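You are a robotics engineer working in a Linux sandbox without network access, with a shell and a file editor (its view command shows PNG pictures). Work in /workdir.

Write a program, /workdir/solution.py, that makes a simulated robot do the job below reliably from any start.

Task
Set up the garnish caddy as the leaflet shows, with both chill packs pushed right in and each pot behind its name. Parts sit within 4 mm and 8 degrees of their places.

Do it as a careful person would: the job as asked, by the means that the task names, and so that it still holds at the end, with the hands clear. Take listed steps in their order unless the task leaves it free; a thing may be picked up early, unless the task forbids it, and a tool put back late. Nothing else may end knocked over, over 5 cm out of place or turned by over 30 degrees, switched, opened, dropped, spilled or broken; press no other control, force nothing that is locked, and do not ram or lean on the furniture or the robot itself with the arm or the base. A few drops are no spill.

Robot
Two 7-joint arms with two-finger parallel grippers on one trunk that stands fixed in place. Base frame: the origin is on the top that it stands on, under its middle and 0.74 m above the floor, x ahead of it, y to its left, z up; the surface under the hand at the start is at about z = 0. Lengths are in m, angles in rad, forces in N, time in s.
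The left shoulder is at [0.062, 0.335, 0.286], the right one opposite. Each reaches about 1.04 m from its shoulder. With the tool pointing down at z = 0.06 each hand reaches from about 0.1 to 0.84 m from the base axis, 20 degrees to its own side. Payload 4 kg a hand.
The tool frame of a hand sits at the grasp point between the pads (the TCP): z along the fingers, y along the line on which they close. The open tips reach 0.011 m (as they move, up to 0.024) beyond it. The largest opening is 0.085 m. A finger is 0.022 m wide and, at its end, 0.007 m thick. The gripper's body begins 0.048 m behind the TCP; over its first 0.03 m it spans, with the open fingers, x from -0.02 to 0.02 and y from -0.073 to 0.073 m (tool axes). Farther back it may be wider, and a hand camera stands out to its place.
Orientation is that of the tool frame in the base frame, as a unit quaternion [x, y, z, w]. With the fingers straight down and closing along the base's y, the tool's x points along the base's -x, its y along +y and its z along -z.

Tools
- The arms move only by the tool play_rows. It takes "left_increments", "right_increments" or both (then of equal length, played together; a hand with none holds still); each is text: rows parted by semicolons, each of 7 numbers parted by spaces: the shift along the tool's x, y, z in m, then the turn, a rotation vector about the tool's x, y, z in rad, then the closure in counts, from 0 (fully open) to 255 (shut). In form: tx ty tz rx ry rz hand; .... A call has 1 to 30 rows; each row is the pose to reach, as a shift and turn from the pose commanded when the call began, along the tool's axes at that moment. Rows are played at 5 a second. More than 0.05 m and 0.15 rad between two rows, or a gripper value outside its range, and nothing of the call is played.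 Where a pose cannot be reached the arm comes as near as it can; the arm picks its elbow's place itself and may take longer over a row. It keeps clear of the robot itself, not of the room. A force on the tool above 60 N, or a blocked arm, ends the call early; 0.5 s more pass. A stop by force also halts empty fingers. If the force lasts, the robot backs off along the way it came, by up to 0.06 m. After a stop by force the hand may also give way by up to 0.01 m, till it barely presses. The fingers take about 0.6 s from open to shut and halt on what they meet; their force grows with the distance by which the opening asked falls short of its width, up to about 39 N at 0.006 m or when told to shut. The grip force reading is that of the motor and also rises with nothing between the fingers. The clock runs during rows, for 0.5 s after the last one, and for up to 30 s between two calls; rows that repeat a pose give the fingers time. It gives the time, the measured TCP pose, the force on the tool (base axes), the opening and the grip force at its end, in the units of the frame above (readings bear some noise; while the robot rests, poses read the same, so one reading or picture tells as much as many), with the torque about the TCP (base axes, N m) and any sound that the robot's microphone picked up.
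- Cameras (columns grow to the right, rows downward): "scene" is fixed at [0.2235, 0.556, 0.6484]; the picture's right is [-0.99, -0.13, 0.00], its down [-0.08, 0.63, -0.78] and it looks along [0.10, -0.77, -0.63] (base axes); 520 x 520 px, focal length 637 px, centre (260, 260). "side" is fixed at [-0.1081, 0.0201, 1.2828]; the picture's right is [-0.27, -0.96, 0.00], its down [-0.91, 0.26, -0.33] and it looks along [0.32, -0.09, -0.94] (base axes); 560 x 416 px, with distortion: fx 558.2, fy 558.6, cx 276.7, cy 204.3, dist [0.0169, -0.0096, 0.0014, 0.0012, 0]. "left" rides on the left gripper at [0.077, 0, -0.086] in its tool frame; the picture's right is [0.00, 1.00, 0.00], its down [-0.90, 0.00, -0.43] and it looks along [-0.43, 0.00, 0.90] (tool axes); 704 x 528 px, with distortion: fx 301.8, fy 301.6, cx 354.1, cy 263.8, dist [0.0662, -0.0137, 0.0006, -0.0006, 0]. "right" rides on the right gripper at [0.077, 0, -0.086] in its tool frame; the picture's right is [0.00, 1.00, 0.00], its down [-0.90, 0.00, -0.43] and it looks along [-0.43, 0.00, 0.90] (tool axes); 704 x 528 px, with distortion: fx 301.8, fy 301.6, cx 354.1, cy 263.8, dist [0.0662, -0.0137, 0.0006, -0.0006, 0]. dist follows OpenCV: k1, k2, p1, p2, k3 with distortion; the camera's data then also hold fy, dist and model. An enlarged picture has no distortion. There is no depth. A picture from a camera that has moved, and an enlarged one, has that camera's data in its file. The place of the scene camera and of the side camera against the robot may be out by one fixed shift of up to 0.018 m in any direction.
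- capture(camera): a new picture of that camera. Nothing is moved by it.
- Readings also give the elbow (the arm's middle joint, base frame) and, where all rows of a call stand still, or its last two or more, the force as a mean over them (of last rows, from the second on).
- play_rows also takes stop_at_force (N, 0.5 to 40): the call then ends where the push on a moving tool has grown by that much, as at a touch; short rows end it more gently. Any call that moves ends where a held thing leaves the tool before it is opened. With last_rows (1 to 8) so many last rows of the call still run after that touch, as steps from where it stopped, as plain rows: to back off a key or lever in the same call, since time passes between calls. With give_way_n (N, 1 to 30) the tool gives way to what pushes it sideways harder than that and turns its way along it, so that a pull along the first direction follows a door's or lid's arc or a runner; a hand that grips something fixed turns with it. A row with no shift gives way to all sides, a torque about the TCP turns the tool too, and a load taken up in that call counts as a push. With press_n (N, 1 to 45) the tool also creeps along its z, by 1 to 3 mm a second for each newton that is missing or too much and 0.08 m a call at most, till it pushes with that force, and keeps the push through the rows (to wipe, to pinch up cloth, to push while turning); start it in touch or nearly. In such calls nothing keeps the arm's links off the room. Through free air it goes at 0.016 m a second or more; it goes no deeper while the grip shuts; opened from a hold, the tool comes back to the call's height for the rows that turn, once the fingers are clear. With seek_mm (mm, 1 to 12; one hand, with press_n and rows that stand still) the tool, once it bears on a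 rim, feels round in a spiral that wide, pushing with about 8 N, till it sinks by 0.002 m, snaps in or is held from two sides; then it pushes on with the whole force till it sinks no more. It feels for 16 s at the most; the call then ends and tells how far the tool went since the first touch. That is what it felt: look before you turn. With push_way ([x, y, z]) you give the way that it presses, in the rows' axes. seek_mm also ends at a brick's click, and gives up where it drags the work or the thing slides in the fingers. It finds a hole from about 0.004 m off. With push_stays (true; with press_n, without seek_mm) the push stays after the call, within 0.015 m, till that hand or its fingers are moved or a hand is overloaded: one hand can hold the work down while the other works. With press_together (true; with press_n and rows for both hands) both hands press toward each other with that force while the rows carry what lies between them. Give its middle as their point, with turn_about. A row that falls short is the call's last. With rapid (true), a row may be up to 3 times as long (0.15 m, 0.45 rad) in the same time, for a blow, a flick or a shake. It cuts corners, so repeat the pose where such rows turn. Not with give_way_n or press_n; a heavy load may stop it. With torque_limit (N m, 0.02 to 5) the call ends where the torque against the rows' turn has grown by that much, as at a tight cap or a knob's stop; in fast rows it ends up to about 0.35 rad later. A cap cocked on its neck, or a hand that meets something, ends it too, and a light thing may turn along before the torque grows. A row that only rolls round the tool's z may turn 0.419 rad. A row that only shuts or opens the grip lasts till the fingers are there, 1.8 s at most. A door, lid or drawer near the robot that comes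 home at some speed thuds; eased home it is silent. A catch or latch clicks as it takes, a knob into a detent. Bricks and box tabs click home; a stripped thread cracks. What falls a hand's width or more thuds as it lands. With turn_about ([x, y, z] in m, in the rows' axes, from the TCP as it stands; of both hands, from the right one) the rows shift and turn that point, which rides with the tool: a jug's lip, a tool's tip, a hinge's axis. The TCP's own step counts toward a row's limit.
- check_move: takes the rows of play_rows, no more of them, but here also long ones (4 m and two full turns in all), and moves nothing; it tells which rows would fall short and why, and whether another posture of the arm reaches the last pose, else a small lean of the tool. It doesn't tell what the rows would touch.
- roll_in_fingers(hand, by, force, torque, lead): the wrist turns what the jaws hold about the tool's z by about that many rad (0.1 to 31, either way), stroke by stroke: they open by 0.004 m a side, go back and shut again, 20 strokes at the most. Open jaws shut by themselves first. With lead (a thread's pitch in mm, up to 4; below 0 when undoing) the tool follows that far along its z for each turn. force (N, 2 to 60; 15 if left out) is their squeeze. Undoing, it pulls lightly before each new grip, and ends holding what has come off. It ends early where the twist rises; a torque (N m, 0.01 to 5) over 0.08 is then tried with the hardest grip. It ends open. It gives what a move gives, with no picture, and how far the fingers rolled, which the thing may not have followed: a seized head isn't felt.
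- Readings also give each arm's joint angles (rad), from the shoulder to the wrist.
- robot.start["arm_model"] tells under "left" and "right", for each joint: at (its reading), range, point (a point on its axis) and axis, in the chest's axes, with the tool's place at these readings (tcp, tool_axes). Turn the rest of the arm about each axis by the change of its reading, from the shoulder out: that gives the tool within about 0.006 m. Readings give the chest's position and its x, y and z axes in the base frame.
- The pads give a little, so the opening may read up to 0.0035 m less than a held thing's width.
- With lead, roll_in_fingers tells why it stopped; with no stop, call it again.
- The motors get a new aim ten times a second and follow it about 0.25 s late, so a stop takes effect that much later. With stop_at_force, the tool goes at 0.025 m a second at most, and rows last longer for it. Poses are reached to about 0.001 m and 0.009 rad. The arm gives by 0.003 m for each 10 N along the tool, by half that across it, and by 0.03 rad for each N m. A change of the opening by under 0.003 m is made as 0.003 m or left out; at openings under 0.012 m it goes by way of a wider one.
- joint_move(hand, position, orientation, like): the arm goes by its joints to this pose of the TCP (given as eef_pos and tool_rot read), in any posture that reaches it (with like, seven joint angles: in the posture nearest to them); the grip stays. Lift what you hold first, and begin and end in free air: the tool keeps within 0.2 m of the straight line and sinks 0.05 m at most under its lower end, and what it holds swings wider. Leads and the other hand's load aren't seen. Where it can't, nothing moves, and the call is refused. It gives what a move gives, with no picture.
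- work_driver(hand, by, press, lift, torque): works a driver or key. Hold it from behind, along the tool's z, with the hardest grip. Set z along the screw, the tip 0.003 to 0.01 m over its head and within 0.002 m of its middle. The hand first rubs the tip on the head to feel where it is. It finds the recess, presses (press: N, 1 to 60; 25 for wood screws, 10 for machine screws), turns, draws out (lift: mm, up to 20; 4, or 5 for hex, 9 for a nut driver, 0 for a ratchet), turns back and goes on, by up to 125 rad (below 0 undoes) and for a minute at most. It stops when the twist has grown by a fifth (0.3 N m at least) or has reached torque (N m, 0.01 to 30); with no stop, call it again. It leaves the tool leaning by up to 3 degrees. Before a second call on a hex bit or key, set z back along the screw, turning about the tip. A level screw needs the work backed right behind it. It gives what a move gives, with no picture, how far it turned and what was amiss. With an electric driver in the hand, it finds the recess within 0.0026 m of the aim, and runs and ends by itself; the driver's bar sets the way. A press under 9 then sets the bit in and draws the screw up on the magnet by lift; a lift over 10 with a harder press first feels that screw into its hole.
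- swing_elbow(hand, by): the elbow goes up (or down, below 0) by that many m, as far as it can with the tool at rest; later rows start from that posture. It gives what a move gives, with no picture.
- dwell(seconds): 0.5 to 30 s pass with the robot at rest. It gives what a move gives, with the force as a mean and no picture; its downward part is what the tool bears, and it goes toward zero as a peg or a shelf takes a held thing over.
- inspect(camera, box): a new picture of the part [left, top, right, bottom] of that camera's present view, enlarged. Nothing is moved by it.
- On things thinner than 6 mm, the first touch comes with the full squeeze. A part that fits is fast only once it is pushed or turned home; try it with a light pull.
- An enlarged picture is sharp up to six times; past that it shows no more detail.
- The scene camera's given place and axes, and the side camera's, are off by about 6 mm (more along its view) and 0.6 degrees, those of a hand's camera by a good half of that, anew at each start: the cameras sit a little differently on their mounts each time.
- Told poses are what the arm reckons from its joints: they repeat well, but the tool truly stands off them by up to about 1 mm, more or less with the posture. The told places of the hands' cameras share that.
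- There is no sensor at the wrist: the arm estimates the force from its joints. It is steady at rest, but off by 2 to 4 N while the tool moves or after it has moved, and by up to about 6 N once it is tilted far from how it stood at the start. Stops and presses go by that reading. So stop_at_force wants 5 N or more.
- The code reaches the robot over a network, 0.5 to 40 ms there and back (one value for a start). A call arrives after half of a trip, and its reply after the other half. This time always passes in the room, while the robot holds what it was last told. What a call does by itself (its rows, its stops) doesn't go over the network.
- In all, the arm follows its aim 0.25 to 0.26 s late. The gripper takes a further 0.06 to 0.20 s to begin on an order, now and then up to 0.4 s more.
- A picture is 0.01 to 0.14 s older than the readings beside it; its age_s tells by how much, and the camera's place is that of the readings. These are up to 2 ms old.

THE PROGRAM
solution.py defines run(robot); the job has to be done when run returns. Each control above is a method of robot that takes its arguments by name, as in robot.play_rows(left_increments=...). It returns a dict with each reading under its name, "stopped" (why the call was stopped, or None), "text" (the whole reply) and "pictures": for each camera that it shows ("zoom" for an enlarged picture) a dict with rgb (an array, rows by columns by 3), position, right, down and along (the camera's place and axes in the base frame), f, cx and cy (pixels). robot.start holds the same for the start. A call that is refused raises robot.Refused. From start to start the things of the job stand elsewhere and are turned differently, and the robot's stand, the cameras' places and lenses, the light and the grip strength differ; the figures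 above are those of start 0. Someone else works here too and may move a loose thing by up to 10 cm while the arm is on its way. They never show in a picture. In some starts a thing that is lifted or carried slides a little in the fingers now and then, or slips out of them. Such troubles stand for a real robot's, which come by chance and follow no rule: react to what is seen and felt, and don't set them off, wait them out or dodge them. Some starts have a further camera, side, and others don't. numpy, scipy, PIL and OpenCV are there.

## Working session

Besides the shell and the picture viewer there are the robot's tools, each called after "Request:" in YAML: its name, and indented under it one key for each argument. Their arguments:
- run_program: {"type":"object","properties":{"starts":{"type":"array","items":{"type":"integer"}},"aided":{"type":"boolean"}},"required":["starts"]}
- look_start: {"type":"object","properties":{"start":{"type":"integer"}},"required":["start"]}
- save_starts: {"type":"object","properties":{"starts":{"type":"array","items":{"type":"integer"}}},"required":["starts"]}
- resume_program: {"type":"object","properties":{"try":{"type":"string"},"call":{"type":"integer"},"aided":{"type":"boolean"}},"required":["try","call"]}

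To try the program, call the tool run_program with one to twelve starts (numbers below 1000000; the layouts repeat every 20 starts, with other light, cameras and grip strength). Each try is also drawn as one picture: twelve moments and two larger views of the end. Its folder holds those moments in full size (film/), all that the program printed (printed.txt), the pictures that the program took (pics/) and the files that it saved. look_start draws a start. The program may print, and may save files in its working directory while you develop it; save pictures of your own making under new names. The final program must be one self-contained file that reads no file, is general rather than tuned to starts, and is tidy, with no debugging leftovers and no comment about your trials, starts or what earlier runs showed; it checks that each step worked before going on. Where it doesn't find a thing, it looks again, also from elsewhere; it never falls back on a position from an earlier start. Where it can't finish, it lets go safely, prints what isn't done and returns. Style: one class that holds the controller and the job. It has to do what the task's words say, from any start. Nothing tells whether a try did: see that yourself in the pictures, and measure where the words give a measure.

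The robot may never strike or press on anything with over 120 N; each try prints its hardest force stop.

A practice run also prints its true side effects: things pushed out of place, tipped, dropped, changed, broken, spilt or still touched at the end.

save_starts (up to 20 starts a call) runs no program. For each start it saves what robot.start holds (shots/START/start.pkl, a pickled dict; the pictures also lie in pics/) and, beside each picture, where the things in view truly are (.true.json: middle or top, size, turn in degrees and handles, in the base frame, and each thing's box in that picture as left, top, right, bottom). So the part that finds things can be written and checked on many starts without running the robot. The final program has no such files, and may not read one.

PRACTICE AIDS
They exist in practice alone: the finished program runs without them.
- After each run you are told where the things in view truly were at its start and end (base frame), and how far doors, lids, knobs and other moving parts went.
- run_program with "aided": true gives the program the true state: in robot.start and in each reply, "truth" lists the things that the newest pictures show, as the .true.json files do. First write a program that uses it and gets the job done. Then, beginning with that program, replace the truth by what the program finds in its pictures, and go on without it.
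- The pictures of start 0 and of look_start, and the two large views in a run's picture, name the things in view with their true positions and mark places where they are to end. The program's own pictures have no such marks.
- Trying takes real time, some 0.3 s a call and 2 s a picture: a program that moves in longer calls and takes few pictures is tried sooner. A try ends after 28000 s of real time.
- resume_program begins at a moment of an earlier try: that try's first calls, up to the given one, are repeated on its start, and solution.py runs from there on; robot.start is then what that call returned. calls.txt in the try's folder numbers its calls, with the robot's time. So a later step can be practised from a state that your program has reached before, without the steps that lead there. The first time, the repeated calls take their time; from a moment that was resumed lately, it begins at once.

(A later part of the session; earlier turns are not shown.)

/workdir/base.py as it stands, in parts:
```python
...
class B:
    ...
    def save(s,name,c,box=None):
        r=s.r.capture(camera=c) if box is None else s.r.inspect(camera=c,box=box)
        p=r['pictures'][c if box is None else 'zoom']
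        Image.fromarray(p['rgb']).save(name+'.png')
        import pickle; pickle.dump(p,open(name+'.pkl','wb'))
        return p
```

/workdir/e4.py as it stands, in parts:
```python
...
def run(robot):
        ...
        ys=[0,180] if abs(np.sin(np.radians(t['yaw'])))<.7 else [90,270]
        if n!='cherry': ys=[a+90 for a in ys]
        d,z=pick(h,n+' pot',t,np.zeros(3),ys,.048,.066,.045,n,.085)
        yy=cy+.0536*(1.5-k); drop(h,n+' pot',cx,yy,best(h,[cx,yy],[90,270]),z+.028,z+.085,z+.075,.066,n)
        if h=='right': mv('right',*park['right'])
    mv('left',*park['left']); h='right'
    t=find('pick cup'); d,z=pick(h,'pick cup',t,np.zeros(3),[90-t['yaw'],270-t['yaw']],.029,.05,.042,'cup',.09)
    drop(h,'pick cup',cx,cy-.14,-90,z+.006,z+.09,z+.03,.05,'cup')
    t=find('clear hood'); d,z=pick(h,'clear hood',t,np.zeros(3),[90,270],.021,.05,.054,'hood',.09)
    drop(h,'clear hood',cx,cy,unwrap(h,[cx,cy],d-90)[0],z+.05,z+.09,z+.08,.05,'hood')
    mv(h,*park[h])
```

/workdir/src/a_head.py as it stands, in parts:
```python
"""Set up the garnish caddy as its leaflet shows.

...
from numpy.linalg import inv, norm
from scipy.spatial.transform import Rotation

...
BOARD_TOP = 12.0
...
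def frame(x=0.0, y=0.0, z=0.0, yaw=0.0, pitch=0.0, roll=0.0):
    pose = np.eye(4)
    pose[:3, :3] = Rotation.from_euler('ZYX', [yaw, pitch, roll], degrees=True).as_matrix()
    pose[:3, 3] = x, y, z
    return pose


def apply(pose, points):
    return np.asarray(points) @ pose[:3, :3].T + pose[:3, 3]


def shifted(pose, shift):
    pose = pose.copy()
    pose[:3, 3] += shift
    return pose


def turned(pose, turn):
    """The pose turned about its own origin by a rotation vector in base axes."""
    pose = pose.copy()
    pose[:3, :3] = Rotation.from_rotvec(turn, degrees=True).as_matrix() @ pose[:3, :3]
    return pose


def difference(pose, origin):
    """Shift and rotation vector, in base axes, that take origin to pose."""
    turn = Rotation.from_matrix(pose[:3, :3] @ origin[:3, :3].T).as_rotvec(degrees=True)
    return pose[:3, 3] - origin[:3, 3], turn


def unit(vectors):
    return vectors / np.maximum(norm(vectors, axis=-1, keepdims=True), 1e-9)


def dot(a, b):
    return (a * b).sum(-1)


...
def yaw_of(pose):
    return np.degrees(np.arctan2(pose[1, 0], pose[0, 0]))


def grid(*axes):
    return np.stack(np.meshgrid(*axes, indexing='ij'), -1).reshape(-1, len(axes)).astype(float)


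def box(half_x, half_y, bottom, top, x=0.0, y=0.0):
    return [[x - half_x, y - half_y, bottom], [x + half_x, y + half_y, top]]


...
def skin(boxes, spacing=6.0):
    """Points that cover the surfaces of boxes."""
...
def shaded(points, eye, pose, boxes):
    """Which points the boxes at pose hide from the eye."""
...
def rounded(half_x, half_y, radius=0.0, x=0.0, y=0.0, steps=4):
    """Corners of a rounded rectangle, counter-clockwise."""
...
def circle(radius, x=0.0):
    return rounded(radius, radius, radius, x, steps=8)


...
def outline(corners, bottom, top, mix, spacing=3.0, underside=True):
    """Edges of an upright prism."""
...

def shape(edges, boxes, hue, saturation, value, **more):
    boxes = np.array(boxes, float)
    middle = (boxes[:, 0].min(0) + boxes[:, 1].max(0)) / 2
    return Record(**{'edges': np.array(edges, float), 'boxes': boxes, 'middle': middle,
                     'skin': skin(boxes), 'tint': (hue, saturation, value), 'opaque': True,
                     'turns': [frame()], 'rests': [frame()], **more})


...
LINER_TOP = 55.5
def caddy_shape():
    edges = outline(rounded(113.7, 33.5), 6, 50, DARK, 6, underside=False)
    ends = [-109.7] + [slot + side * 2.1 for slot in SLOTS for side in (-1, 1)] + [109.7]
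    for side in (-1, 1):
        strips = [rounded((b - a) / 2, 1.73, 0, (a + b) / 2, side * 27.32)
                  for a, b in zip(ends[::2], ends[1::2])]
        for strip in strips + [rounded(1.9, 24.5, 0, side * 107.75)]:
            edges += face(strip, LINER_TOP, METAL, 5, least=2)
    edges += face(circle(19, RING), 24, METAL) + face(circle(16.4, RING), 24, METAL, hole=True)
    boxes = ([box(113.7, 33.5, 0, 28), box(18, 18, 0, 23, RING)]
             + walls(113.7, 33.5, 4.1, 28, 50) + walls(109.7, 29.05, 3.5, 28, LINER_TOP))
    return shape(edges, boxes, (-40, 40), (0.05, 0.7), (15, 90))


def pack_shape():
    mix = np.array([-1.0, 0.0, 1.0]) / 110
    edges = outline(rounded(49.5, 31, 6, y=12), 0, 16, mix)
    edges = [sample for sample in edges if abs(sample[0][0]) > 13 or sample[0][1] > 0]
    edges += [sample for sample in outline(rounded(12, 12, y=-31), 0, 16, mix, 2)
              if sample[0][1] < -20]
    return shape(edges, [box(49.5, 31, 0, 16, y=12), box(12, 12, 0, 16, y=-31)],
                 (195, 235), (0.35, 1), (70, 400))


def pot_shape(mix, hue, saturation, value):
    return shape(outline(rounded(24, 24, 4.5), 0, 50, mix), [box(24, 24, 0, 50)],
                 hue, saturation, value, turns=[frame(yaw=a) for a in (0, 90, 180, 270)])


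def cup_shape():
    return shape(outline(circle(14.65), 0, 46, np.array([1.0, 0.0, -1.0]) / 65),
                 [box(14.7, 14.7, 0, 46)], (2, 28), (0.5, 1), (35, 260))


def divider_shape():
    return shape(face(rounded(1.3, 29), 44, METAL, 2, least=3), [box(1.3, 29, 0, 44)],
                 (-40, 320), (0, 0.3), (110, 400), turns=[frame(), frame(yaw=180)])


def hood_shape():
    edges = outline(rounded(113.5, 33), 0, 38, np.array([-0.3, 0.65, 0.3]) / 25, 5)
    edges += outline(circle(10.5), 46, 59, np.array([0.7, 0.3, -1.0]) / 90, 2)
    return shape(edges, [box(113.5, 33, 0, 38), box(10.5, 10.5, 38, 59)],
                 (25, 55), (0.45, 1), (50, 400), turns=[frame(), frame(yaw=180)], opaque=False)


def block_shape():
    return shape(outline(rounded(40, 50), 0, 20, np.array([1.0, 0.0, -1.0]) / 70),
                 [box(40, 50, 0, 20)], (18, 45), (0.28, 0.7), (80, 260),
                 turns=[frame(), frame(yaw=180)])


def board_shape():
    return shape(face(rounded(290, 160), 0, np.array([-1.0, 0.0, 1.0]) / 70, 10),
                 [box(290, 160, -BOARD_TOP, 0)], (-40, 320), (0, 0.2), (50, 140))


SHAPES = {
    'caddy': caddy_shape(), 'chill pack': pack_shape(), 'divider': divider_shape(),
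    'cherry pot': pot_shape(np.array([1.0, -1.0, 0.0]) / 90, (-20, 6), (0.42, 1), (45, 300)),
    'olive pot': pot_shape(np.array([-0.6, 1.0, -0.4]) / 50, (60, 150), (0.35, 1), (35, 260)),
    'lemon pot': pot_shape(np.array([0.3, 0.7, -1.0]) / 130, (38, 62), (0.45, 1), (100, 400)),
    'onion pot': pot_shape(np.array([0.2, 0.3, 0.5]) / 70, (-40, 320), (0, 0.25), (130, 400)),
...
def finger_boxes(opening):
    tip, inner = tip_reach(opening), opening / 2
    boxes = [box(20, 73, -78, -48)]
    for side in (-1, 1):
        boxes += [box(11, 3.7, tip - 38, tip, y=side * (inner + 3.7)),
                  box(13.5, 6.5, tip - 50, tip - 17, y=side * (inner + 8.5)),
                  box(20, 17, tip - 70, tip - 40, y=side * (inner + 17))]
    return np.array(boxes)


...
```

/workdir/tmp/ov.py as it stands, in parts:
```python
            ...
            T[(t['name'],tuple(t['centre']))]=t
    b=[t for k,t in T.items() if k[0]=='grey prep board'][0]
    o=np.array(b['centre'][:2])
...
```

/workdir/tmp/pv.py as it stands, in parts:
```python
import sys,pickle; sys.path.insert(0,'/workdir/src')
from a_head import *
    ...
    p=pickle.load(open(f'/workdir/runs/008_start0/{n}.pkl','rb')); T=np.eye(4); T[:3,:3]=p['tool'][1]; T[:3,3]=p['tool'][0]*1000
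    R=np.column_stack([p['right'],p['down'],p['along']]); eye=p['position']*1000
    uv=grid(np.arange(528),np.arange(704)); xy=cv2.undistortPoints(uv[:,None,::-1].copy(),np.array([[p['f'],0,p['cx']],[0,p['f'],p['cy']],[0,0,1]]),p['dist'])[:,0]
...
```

View /workdir/tmp/m.png

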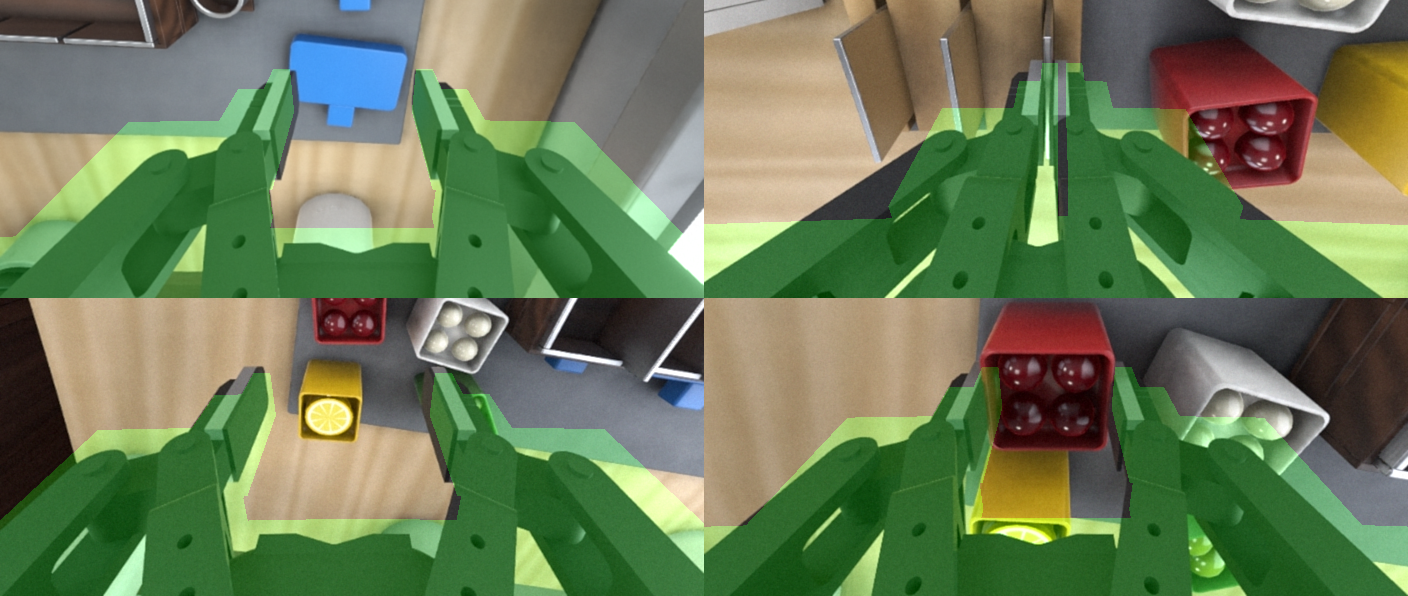

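```bash
cd /workdir/src; python3 - <<'E'
s=open('a_head.py').read()
s=s.replace("""def shape(edges, boxes, hue, saturation, value, **more):
    boxes = np.array(boxes, float)
    middle = (boxes[:, 0].min(0) + boxes[:, 1].max(0)) / 2
    return Record(**{'edges': np.array(edges, float), 'boxes': boxes, 'middle': middle,
                     'skin': skin(boxes), 'tint': (hue, saturation, value), 'opaque': True,
                     'turns': [frame()], 'rests': [frame()], **more})
""",'''def shape(edges, boxes, tint, patch, **more):
    """tint: ranges of hue, saturation and value; patch: middle and radius of what is so tinted;
    turns: those that leave the thing looking the same; rests: the ways it can lie."""
    boxes = np.array(boxes, float)
    low, high = boxes[:, 0].min(0), boxes[:, 1].max(0)
    return Record(**{'edges': np.array(edges, float), 'boxes': boxes, 'skin': skin(boxes),
                     'middle': (low + high) / 2, 'radius': norm(high - low) / 2, 'tint': tint,
                     'patch': patch, 'opaque': True, 'turns': [frame()], 'rests': [frame()],
                     **more})
''')
s=s.replace("(-40, 40), (0.05, 0.7), (15, 90))","((-40, 40), (0.12, 0.7), (15, 95)), (0, 0, 35, 90))")
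s=s.replace("(195, 235), (0.35, 1), (70, 400))","((195, 235), (0.35, 1), (70, 400)), (0, 9, 12, 40))")
s=s.replace("""def pot_shape(mix, hue, saturation, value):
    return shape(outline(rounded(24, 24, 4.5), 0, 50, mix), [box(24, 24, 0, 50)],
                 hue, saturation, value, turns""","""def pot_shape(mix, *tint):
    return shape(outline(rounded(24, 24, 4.5), 0, 50, mix), [box(24, 24, 0, 50)],
                 tint, (0, 0, 25, 27), turns""")
s=s.replace("(2, 28), (0.5, 1), (35, 260))","((2, 28), (0.5, 1), (35, 260)), (0, 0, 23, 18),\n                 turns=[frame(yaw=a) for a in range(0, 360, 15)])")
s=s.replace("(-40, 320), (0, 0.3), (110, 400), turns=[frame(), frame(yaw=180)])","((-40, 320), (0, 0.3), (110, 400)), (0, 0, 22, 24),\n                 turns=[frame(), frame(yaw=180)])")
s=s.replace("(25, 55), (0.45, 1), (50, 400), turns=[frame(), frame(yaw=180)], opaque=False)","((25, 58), (0.5, 1), (50, 400)), (0, 0, 55, 11),\n                 turns=[frame(), frame(yaw=180)], opaque=False)")
s=s.replace("(18, 45), (0.28, 0.7), (80, 260),","((18, 45), (0.25, 0.62), (80, 260)), (0, 0, 15, 45),")
s=s.replace("(-40, 320), (0, 0.2), (50, 140))","((-40, 320), (0, 0.2), (50, 140)), (0, 0, 0, 200))")
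s=s.replace("""                  box(13.5, 6.5, tip - 50, tip - 17, y=side * (inner + 8.5)),
                  box(20, 17, tip - 70, tip - 40, y=side * (inner + 17))]""","""                  box(11, 5, tip - 24, tip - 8, y=side * (inner + 7)),
                  box(13.5, 7.5, tip - 70, tip - 24, y=side * (inner + 8.5)),
                  box(15, 9, tip - 72, tip - 43, y=side * (inner + 22))]""")
s+='''# ---------------------------------------------------------------- pictures
# A view holds a picture, balanced so that the board reads (100, 100, 100), with its camera.

def project(view, points):
    """Pixel places of points; far outside the picture where the camera can't see them."""
    local = apply(inv(view.camera), points)
    depth = np.maximum(local[..., 2], 1e-3)
    x, y = local[..., 0] / depth, local[..., 1] / depth
    square = x * x + y * y
    k1, k2, p1, p2 = view.dist[:4]
    gain = 1 + k1 * square + k2 * square ** 2
    pixels = np.stack([x * gain + 2 * p1 * x * y + p2 * (square + 2 * x * x),
                       y * gain + 2 * p2 * x * y + p1 * (square + 2 * y * y)], -1)
    return np.where(square[..., None] < 2.6, pixels * view.focus + view.centre, -1e3)


def colours(view, points):
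    """Colours seen at points, NaN outside the picture."""
    pixels = project(view, points).astype(np.float32)
    if not pixels.size:
        return np.zeros(pixels.shape[:-1] + (3,), np.float32)
    rows = pixels.reshape(-1, pixels.shape[-2], 2)
    found = cv2.remap(view.rgb, rows, None, cv2.INTER_LINEAR, borderValue=(np.nan,) * 3)
    return found.reshape(pixels.shape[:-1] + (3,))


def tinted(rgb, tint):
    hsv = cv2.cvtColor(np.nan_to_num(rgb).reshape(1, -1, 3), cv2.COLOR_RGB2HSV).reshape(rgb.shape)
    hsv[..., 0] = (hsv[..., 0] + 40) % 360 - 40
    low, high = np.array(tint).T
    return ((hsv >= low) & (hsv <= high)).all(-1)


def in_sight(view, points, blockers):
    """Which points are in the picture and behind none of the blockers (pose, boxes)."""
    pixels = project(view, points)
    seen = ((pixels > 2) & (pixels < np.array(view.rgb.shape[1::-1]) - 3)).all(-1)
    for pose, boxes in [(view.tool, finger_boxes(view.opening))] + blockers:
        seen[seen] = ~shaded(points[seen], view.camera[:3, 3], pose, boxes)
    return seen


def edges_seen(view, shape, pose, blockers):
    """Places, outward directions and colour mixes of the edge samples that should show, and
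    their share of those that face the camera."""
    points = apply(pose, shape.edges[:, 0])
    along, first, second = (shape.edges[:, k] @ pose[:3, :3].T for k in (1, 2, 3))
    ray = unit(view.camera[:3, 3] - points)
    bright = shape.edges[:, 5, 0] > 0
    facing = np.where(bright, dot(first, ray) > 0.2,
                      (dot(first, ray) > 0) != (dot(second, ray) > 0))
    facing &= norm(np.cross(along, ray), axis=1) > 0.25
    outward = unit(np.cross(along, ray))
    outward *= np.sign(dot(outward, second + first * ~bright[:, None]))[:, None]
    seen = facing.copy()
    own = [(pose, shape.boxes)] if shape is SHAPES['caddy'] else []
    seen[facing] = in_sight(view, points[facing], blockers + own)
    return points[seen], outward[seen], shape.edges[seen, 4], seen.sum() / max(facing.sum(), 1)


def match(view, points, outward, mixes, reach):
    """For each edge sample: how far out the edge is seen, its strength, and a pixel's size."""
    pixel = norm(points - view.camera[:3, 3], axis=1) / view.focus[0]
    step = np.maximum(reach / 10, 0.55 * pixel)
    places = np.arange(-15, 16)
    line = points[:, None] + (step[:, None] * places)[..., None] * outward[:, None]
    profile = dot(colours(view, line), mixes[:, None])
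    taps = np.arange(-4, 5)
    kernel = -taps * np.exp(-0.5 * (taps / 1.4) ** 2)
    windows = np.lib.stride_tricks.sliding_window_view(profile, len(taps), axis=1)
    drop = np.nan_to_num(windows @ kernel / kernel[:4].sum())
    before, here, after = drop[:, :-2], drop[:, 1:-1], drop[:, 2:]
    offsets = step[:, None] * places[5:-5]
    nearness = np.exp(-(offsets / np.maximum(reach, 2 * pixel)[:, None]) ** 2)
    merit = np.sqrt(np.clip(here, 0, 1.5)) * nearness * ((here >= before) & (here > after))
    best = np.arange(len(points)), merit.argmax(1)
    bend = np.minimum(before[best] - 2 * here[best] + after[best], -1e-6)
    between = np.clip(0.5 * (before[best] - after[best]) / bend, -1, 1)
    return offsets[best] + between * step, here[best] * (merit[best] > 0), pixel


def fit(views, shape, pose, blockers, spread, reach=6.0, axes=np.eye(3), prior=None):
    """Fit a pose to the edges in views. spread is how far it may be expected to shift along and
    turn about the axes. Gives the pose, the share of the edges in sight that were found
    (support), and the share that was in sight."""
    prior = pose if prior is None else prior
    stiffness = np.diag(1 / np.square(spread))
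    reaches = [max(reach * 0.7 ** k, 0.9) for k in range(int(np.log(reach / 0.9) / 0.357) + 4)]
    for reach in reaches:
        slopes, offsets, weights, found, shares = [], [], [], [], []
        middle = apply(pose, shape.middle)
        for view in views:
            points, outward, mixes, share = edges_seen(view, shape, pose, blockers)
            offset, strength, pixel = match(view, points, outward, mixes, reach)
            slopes.append(np.c_[outward @ axes,
                                np.radians(np.cross(points - middle, outward)) @ axes])
            offsets.append(offset)
            weights.append(np.clip((strength - 0.08) / 0.25, 0, 1) / (0.25 + pixel ** 2))
            found.append((strength > 0.15) & (np.abs(offset) < 0.5 + 0.9 * pixel))
            shares.append(share)
        slopes, offsets, weights, found = map(np.concatenate, (slopes, offsets, weights, found))
        if len(found) < 8:
            return Record(pose=prior, support=0.0, share=0.0)
        away = np.r_[(middle - apply(prior, shape.middle)) @ axes,
                     difference(pose, prior)[1] @ axes]
        change = np.zeros(6)
        for scale in reach * np.array([0.6, 0.3, 0.2]):
            trust = weights / (1 + ((offsets - slopes @ change) / scale) ** 2) / max(reach, 1)
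            change = np.linalg.solve(slopes.T @ (slopes * trust[:, None]) + stiffness,
                                     slopes.T @ (trust * offsets) - stiffness @ away)
        pose = turned(pose, axes @ change[3:])
        pose = shifted(pose, middle + axes @ change[:3] - apply(pose, shape.middle))
    return Record(pose=pose, support=found.mean(), share=max(shares))


def scan(view, shape, poses, shifts, blockers, width):
    """Try all the poses with all the shifts; gives (score, pose) for each pose, best first."""
    results = []
    for pose in poses:
        points, outward, mixes, _ = edges_seen(view, shape, pose, blockers)
        every = slice(None, None, len(points) // 70 + 1)
        points, outward, mixes = points[every] + shifts[:, None], outward[every], mixes[every]
        if len(outward) >= 8:
            inside, outside = (colours(view, points + side * width * outward) for side in (-1, 1))
            score = np.clip(np.nan_to_num(dot(inside - outside, mixes)), -0.2, 0.6).mean(1)
            results.append((score.max(), shifted(pose, shifts[score.argmax()])))
    return sorted(results, key=lambda result: -result[0])


def patches(view, shape, height, region, blockers, count=4):
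    """Places at a height, within region (pose, half sizes), where the shape's tint shows."""
    pose, (half_x, half_y) = region
    xs, ys = np.arange(-half_x, half_x, 3), np.arange(-half_y, half_y, 3)
    points = apply(pose, grid(xs, ys, [0]))
    points[:, 2] = height
    mask = tinted(colours(view, points.reshape(len(xs), len(ys), 3)), shape.tint).ravel()
    mask[mask] = in_sight(view, points[mask], blockers)
    mask = mask.reshape(len(xs), len(ys)).astype(np.float32)
    sigma = shape.patch[3] / 3
    blob = (cv2.GaussianBlur(mask, (0, 0), 0.6 * sigma, borderType=cv2.BORDER_CONSTANT)
            - 0.6 * cv2.GaussianBlur(mask, (0, 0), 1.4 * sigma, borderType=cv2.BORDER_CONSTANT))
    peaks = np.flatnonzero((blob == cv2.dilate(blob, np.ones((9, 9)))) & (blob > 0.1))
    return points[sorted(peaks, key=lambda k: -blob.flat[k])[:count]]


def tint_share(view, shape, pose, blockers):
    """How much of the thing's patch shows its tint."""
    radius = min(shape.patch[3], 30) * 0.6
    points = apply(pose, grid(*[np.linspace(-radius, radius, 7)] * 2, [0]) + shape.patch[:3])
    points = points[in_sight(view, points, blockers)]
    return tinted(colours(view, points), shape.tint).mean() if len(points) else 0.0


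ON_TOP = np.array([20, 20, 0.4, 0.03, 0.03, 20])


def search(view, shape, region, blockers, level=BOARD_TOP):
    """All likely poses of a shape that rests at a level, best first."""
    stride = min(15.0, np.degrees(7 / shape.radius))
    reach = min(0.5 * shape.patch[3], 30)
    shifts = grid(*[np.arange(-reach, reach + 1, 3)] * 2, [0])
    results = []
    for index, rest in enumerate(shape.rests):
        patch = apply(rest, shape.patch[:3])
        yaws = np.arange(0, 360 / (1 if index else len(shape.turns)), stride)
        for place in patches(view, shape, level + patch[2], region, blockers):
            poses = [frame(*place, yaw) @ shifted(rest, -patch) for yaw in yaws]
            for _, pose in scan(view, shape, poses, shifts, blockers, 2.5)[:2]:
                found = fit([view], shape, pose, blockers, ON_TOP, 5)
                found.merit = (found.support * min(1, found.share / 0.6)
                               * min(1, tint_share(view, shape, found.pose, blockers) / 0.4))
                results.append(found)
    return sorted(results, key=lambda found: -found.merit)


'''
open('a_head.py','w').write(s)
E
cat > /workdir/tmp/off.py <<'E'
import sys,pickle,json,time; sys.path.insert(0,'/workdir/src')
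from a_head import *
from PIL import Image
np.set_printoptions(suppress=True,precision=2,linewidth=160)
TOLD=np.eye(4); TOLD[:3,:3]=Rotation.from_matrix(np.column_stack([[0,1,0],[-.902,0,-.431],[-.431,0,.902]])).as_matrix(); TOLD[:3,3]=77,0,-86
def mk(p,mount=np.eye(4),white=None,board=None,w=None):
    C=np.eye(4); C[:3,:3]=Rotation.from_matrix(np.column_stack([p['right'],p['down'],p['along']])).as_matrix(); C[:3,3]=np.array(p['position'])*1000
    v=Record(rgb=cv2.GaussianBlur(p['rgb'].astype(np.float32),(0,0),.6),raw=p['rgb'],told=C,camera=C@mount,tool=C@inv(TOLD),opening=p.get('w',.085)*1000 if w is None else w,focus=np.array([p['f'],p.get('fy',p['f'])]),centre=np.array([p['cx'],p['cy']])-.5,dist=p.get('dist',np.zeros(5)))
    if white is None:
        pts=apply(board if board is not None else frame(340,-80,12,-90),grid(np.arange(-270,271,8),np.arange(-140,141,8),[0])); pts=pts[in_sight(v,pts,[])]
        c=colours(v,pts); c=c[tinted(c,((-40,320),(0,.33),(45,190)))]; white=np.median(c,0)
    v.white=white; v.rgb*=100/white; return v
def load(f,**k): return mk(pickle.load(open(f,'rb')),**k)
NAME={'garnish caddy':'caddy','clear hood':'hood','divider block':'block','grey prep board':'board'}
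def tpose(t):
    k=NAME.get(t['name'],t['name']); c=np.array(t['centre'])*1000; z=c[2]-t['size'][2]*500
    if k=='board': z=12
    T=frame(c[0],c[1],z,t['yaw'])
    if k=='caddy': T=T@frame(-22.6)
    return k,T
def draw(v,items,sc=1,blk=[]):
    im=cv2.resize(v.raw,None,fx=sc,fy=sc,interpolation=cv2.INTER_CUBIC)
    for sh,T in items:
        P,O,M,_=edges_seen(v,sh,T,blk); off,st,px=match(v,P,O,M,.9); ok=(st>.15)&(np.abs(off)<.5+.9*px)
        for q,o in zip((project(v,P)+.5)*sc-.5,ok): cv2.circle(im,(int(round(q[0])),int(round(q[1]))),1 if sc>1 else 0,(0,255,0) if o else (255,0,255),-1)
    return im
def show(ims,cols=2,f='m'):
    h=max(i.shape[0] for i in ims); w=max(i.shape[1] for i in ims); W=np.zeros((h*((len(ims)+cols-1)//cols),w*cols,3),np.uint8)
    for k,i in enumerate(ims): W[k//cols*h:k//cols*h+i.shape[0],k%cols*w:k%cols*w+i.shape[1]]=i
    Image.fromarray(W).save(f'/workdir/tmp/{f}.png')
def pp(T): return np.r_[T[:3,3],Rotation.from_matrix(T[:3,:3]).as_euler('ZYX',degrees=True)].round(2)
E
cat > /workdir/tmp/t1.py <<'E'
from off import *
v=load('/workdir/runs/006_start0/v00.pkl'); print(v.white)
TT=[tpose(t) for t in json.load(open('/workdir/shots/0/pics/000_scene.true.json'))['things']]
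it=[]
for k,sh in SHAPES.items():
    if k in('board','divider'): continue
    t=time.time(); R=search(v,sh,(frame(355,-105,12,-90),(300,170)),[])
    print(k,round(time.time()-t,2),[pp(T)[:4] for n,T in TT if n==k])
    for r in R[:5:]: print('    ',pp(r.pose)[:4],round(r.merit,2),round(r.support,2),round(r.share,2))
    if R: it.append((sh,R[0].pose))
show([draw(v,it,2)],1)
E
cd /workdir/tmp; python3 t1.py
```

```text
[ 99.27 105.09 109.09]
caddy 0.96 [array([360. , -95.4,  12. , -90. ])]
     [359.35 -93.07  11.77 -89.86] 0.79 0.79 0.98
     [359.39 -95.04  11.79  90.23] 0.67 0.67 0.98
chill pack 0.32 [array([ 275., -332.,   12.,  -94.]), array([ 393., -334.,   12.,  -86.])]
     [ 275.61 -330.77   11.96  -93.91] 0.75 0.75 1.0
     [ 275.6  -330.77   11.96  -93.92] 0.75 0.75 1.0
     [ 393.97 -331.79   11.98  -85.91] 0.5 0.5 1.0
     [ 393.99 -331.79   11.98  -85.88] 0.5 0.5 1.0
cherry pot 0.04 [array([335., 145.,  12., -80.])]
     [333.75 141.56  11.99   5.43] 0.68 0.68 1.0
     [333.78 141.6   11.99   5.63] 0.67 0.67 1.0
olive pot 0.04 [array([257.,  42.,  12., -56.])]
     [256.94  40.59  11.98  31.33] 0.76 0.76 1.0
     [256.9   40.61  11.98  31.11] 0.75 0.75 1.0
lemon pot 0.07 [array([243., 145.,  12., -85.])]
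     [243.28 144.56  11.99   4.73] 1.0 1.0 0.71
     [243.27 144.56  11.99   4.82] 1.0 1.0 0.71
     [490.62 -67.62  12.    77.5 ] 0.08 0.18 1.0
     [490.55 -67.73  12.   -12.11] 0.08 0.18 1.0
onion pot 0.14 [array([330.,  67.,  12., -98.])]
     [329.55  66.8   11.99  82.33] 0.78 0.78 1.0
     [329.55  66.79  11.99  -7.66] 0.78 0.78 1.0
     [ 480.03 -187.34   12.01   92.12] 0.34 0.34 1.0
     [ 480.02 -187.35   12.01    2.26] 0.33 0.33 1.0
     [ 462.29 -231.56   12.      1.95] 0.12 0.12 0.89
pick cup 0.04 [array([ 250., -161.,   12.,  166.])]
     [ 250.6  -160.35   12.     12.55] 0.73 0.73 1.0
     [ 250.6  -160.37   12.     -0.27] 0.73 0.73 1.0
     [321.17 141.13  12.    -0.13] 0.15 0.27 1.0
     [321.2  141.24  12.    13.09] 0.11 0.24 1.0
hood 0.29 [array([467. , -85. ,  12.5, -88. ])]
     [465.14 -84.61  12.   105.78] 0.34 0.34 1.0
     [259.27 100.75  12.    66.44] 0.28 0.28 0.73
     [259.31 100.53  12.     8.42] 0.27 0.27 0.74
     [465.35 -84.51  11.99 111.33] 0.27 0.27 1.0
     [392.92  68.16  12.    82.8 ] 0.18 0.31 1.0
block 0.44 [array([450., 125.,  12., -90.])]
     [438.81 133.48  12.    -0.07] 0.53 0.53 1.0
     [438.81 133.48  12.   179.92] 0.52 0.52 1.0
     [265.19 164.86  12.    99.94] 0.31 0.47 0.67
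     [265.14 164.99  12.   100.04] 0.31 0.47 0.67
     [ 355.23 -405.63   12.    175.74] 0.26 0.26 0.66
```

View /workdir/tmp/m.png

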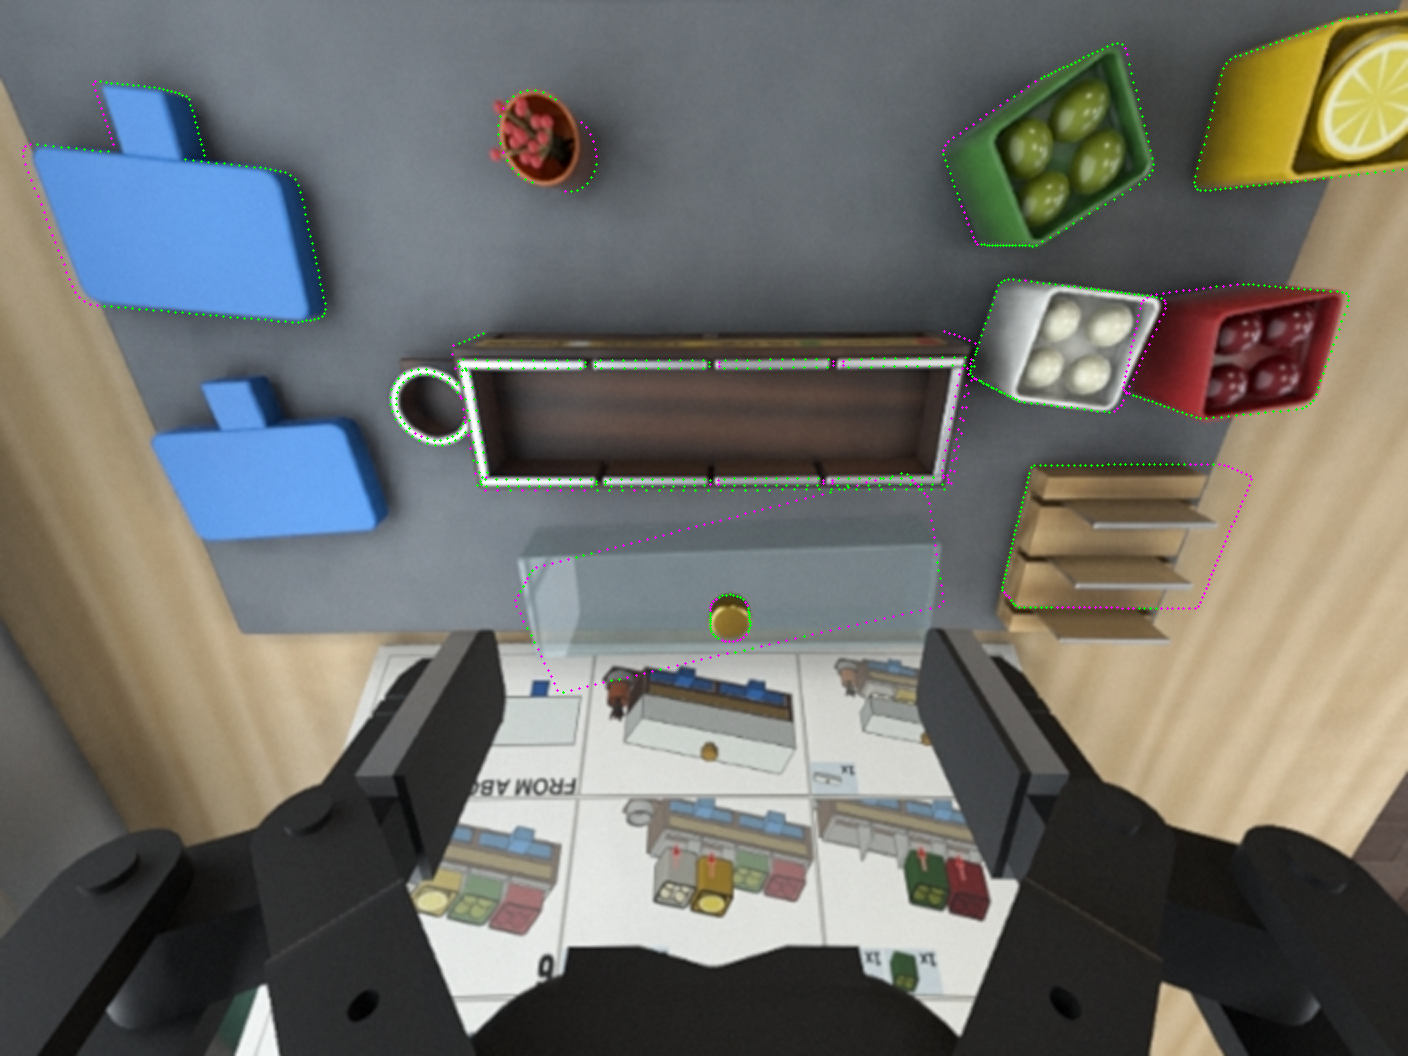

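```bash
cd /workdir/src; cat >> a_head.py <<'E'
def solve_mount(sightings):
    """The correction to a hand camera's told place that makes all its sightings of the caddy
    (told camera pose, caddy pose seen from it) agree; also the caddy's pose and the misfits."""
    corners = grid([-100, 100], [-27, 27], [LINER_TOP])
    seen = [(told, apply(inv(told) @ pose, corners)) for told, pose in sightings]

    def misfit(x):
        mount, caddy = frame(*x[:6]), apply(frame(x[6], x[7], BOARD_TOP, x[8]), corners)
        return np.ravel([apply(told @ mount, local) - caddy for told, local in seen])

    first = sightings[0][1]
    best = least_squares(lambda x: np.r_[misfit(x), x[:3] / 20, x[3:6] / 2],
                         np.r_[np.zeros(6), first[:2, 3], yaw_of(first)], loss='soft_l1')
    x = best.x
    worst = np.abs(misfit(x)).reshape(len(seen), -1).max(1)
    return frame(*x[:6]), frame(x[6], x[7], BOARD_TOP, x[8]), worst


E
sed -i 's/^from scipy.spatial.transform import Rotation/from scipy.optimize import least_squares\nfrom scipy.spatial.transform import Rotation/' a_head.py
cat > /workdir/tmp/t2.py <<'E'
from off import *
D='/workdir/runs/006_start0/'; sh=SHAPES['caddy']; T0=frame(360,-95.4,12,-90)
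FREE=np.array([20,20,10,1,1,10.])
for zoom in (0,1):
  S=[]
  for n in ['v00','v01','v02','v03','v04','v06']:
    v=load(D+n+'.pkl'); vs=[v]
    if zoom:
        if n in('v00','v06'): continue
        vs=[load(D+f'{n}z{k}.pkl',white=v.white) for k in range(3)]
    p=scan(v,sh,[T0],grid(*[np.arange(-14,15,2)]*2,[0]),[],2)[0][1]
    r=fit([v],sh,p,[],FREE,5); r=fit(vs,sh,r.pose,[],FREE,2); print(n,pp(r.pose),round(r.support,2)); S.append((vs[-1].told,r.pose))
  m,c,w=solve_mount(S); print(pp(m),pp(c),w)
np.save('/workdir/tmp/mr.npy',m)
v=load(D+'v01.pkl'); ims=[draw(load(D+n+'.pkl',mount=m,white=v.white),[(sh,c)]) for n in('v01z0','v01z2','v02z0','v02z2')]; show(ims)
E
cd /workdir/tmp; python3 t2.py
```

```text
v00 [360.22 -94.74   7.32 -89.84  -0.06  -0.13] 0.9
v01 [359.78 -94.97   7.62 -89.79  -0.09  -0.48] 0.85
v02 [359.48 -96.21   7.4  -89.8    0.2   -0.4 ] 0.89
v03 [358.6  -95.84   7.27 -89.75   0.09   0.31] 0.88
v04 [359.31 -94.52   7.78 -90.19   0.     0.2 ] 0.94
v06 [360.63 -95.07   6.39 -89.84   0.21  -0.34] 0.86
[-1.31  0.58 -4.64 -0.3   0.24 -0.14] [359.39 -95.4   12.   -89.48   0.     0.  ] [0.35 0.44 0.29 0.3  0.82 1.38]
v01 [360.24 -95.01   7.51 -89.94  -0.08  -0.37] 0.96
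v02 [359.79 -96.15   7.46 -89.88   0.21  -0.09] 0.96
v03 [358.65 -95.61   7.42 -89.84   0.06   0.25] 0.96
v04 [359.11 -94.3    7.31 -89.88  -0.03  -0.09] 1.0
[-0.55  0.52 -4.62  0.04  0.05 -0.13] [359.52 -95.31  12.   -89.9    0.     0.  ] [0.22 0.18 0.13 0.37]
```

View /workdir/tmp/m.png

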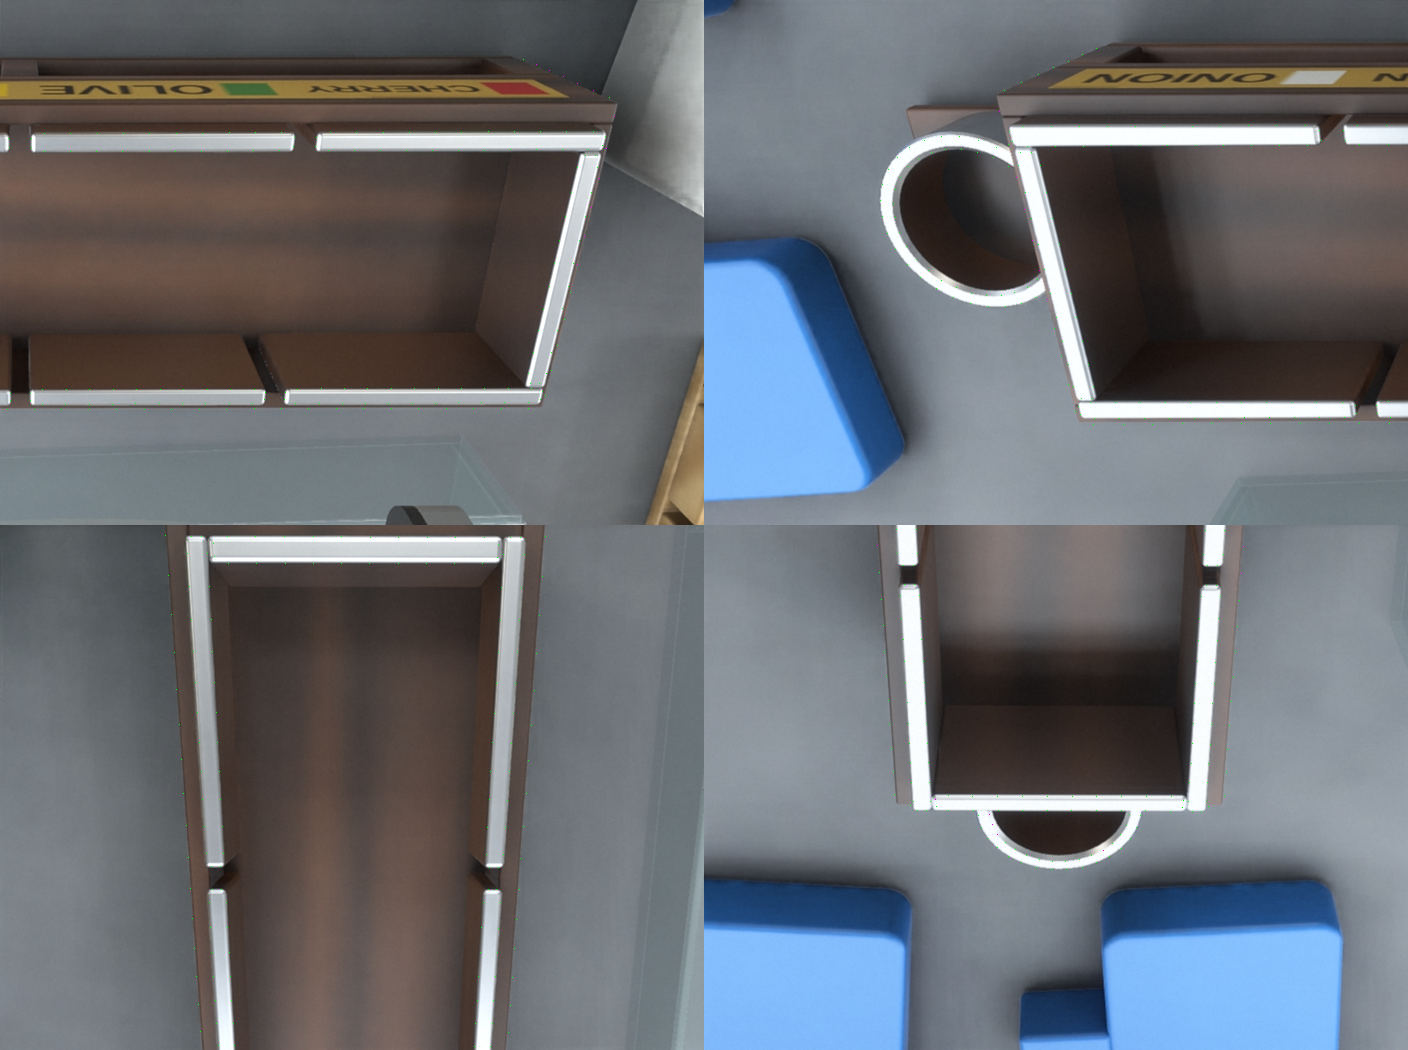

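```bash
cd /workdir/tmp; cat > t3.py <<'E'
from off import *
m=np.load('mr.npy'); D='/workdir/runs/006_start0/'
TT=[tpose(t) for t in json.load(open('/workdir/shots/0/pics/000_scene.true.json'))['things']]
v=load(D+'v00.pkl',mount=m)
for k in('hood','block','caddy'):
    R=search(v,SHAPES[k],(frame(355,-105,12,-90),(290,160)),[]); print(k,[(pp(r.pose)[:4],round(r.merit,2)) for r in R[:3]])
ims=[]
for n,k,i in [('v07','hood',0),('v08','hood',0),('v07z0','hood',0),('v07z1','hood',0),('v06z0','pick cup',0),('v10z0','chill pack',1)]:
    v=load(D+n+'.pkl',mount=m,white=load(D+n[:3]+'.pkl').white); T=[T for a,T in TT if a==k][i]
    r=fit([v],SHAPES[k],T,[],ON_TOP,3); print(n,k,pp(r.pose),r.support,r.share); im=draw(v,[(SHAPES[k],r.pose)],2); ims.append(cv2.resize(im,None,fx=.5,fy=.5,interpolation=cv2.INTER_AREA))
show(ims,2)
E
python3 t3.py
```

```text
hood [(array([466.  , -84.92,  11.99, 111.74]), np.float64(0.36)), (array([465.7 , -85.01,  11.99, 104.94]), np.float64(0.36)), (array([237.24, 101.62,  12.01, 173.27]), np.float64(0.33))]
block [(array([449.91, 125.97,  11.99,  89.88]), np.float64(0.77)), (array([449.92, 125.97,  11.99,  89.88]), np.float64(0.77)), (array([369.4 , -46.85,  12.  , 179.76]), np.float64(0.28))]
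caddy [(array([359.43, -94.92,  11.97, -89.86]), np.float64(0.9)), (array([359.43, -94.93,  11.95,  90.14]), np.float64(0.77))]
v07 hood [466.99 -85.24  12.64 -88.35  -0.     0.  ] 0.5965909090909091 1.0
v08 hood [466.45 -86.2   12.53 -88.03   0.     0.  ] 0.9494949494949495 0.668918918918919
v07z0 hood [466.28 -85.13  12.53 -87.91   0.     0.  ] 0.9516129032258065 0.3522727272727273
v07z1 hood [467.73 -84.45  12.69 -87.66   0.    -0.  ] 0.6075949367088608 0.44886363636363635
v06z0 pick cup [ 249.35 -161.26   12.04  166.      0.      0.  ] 0.8125 1.0
v10z0 chill pack [ 392.37 -334.4    10.87  -85.83   -0.     -0.  ] 1.0 1.0
```

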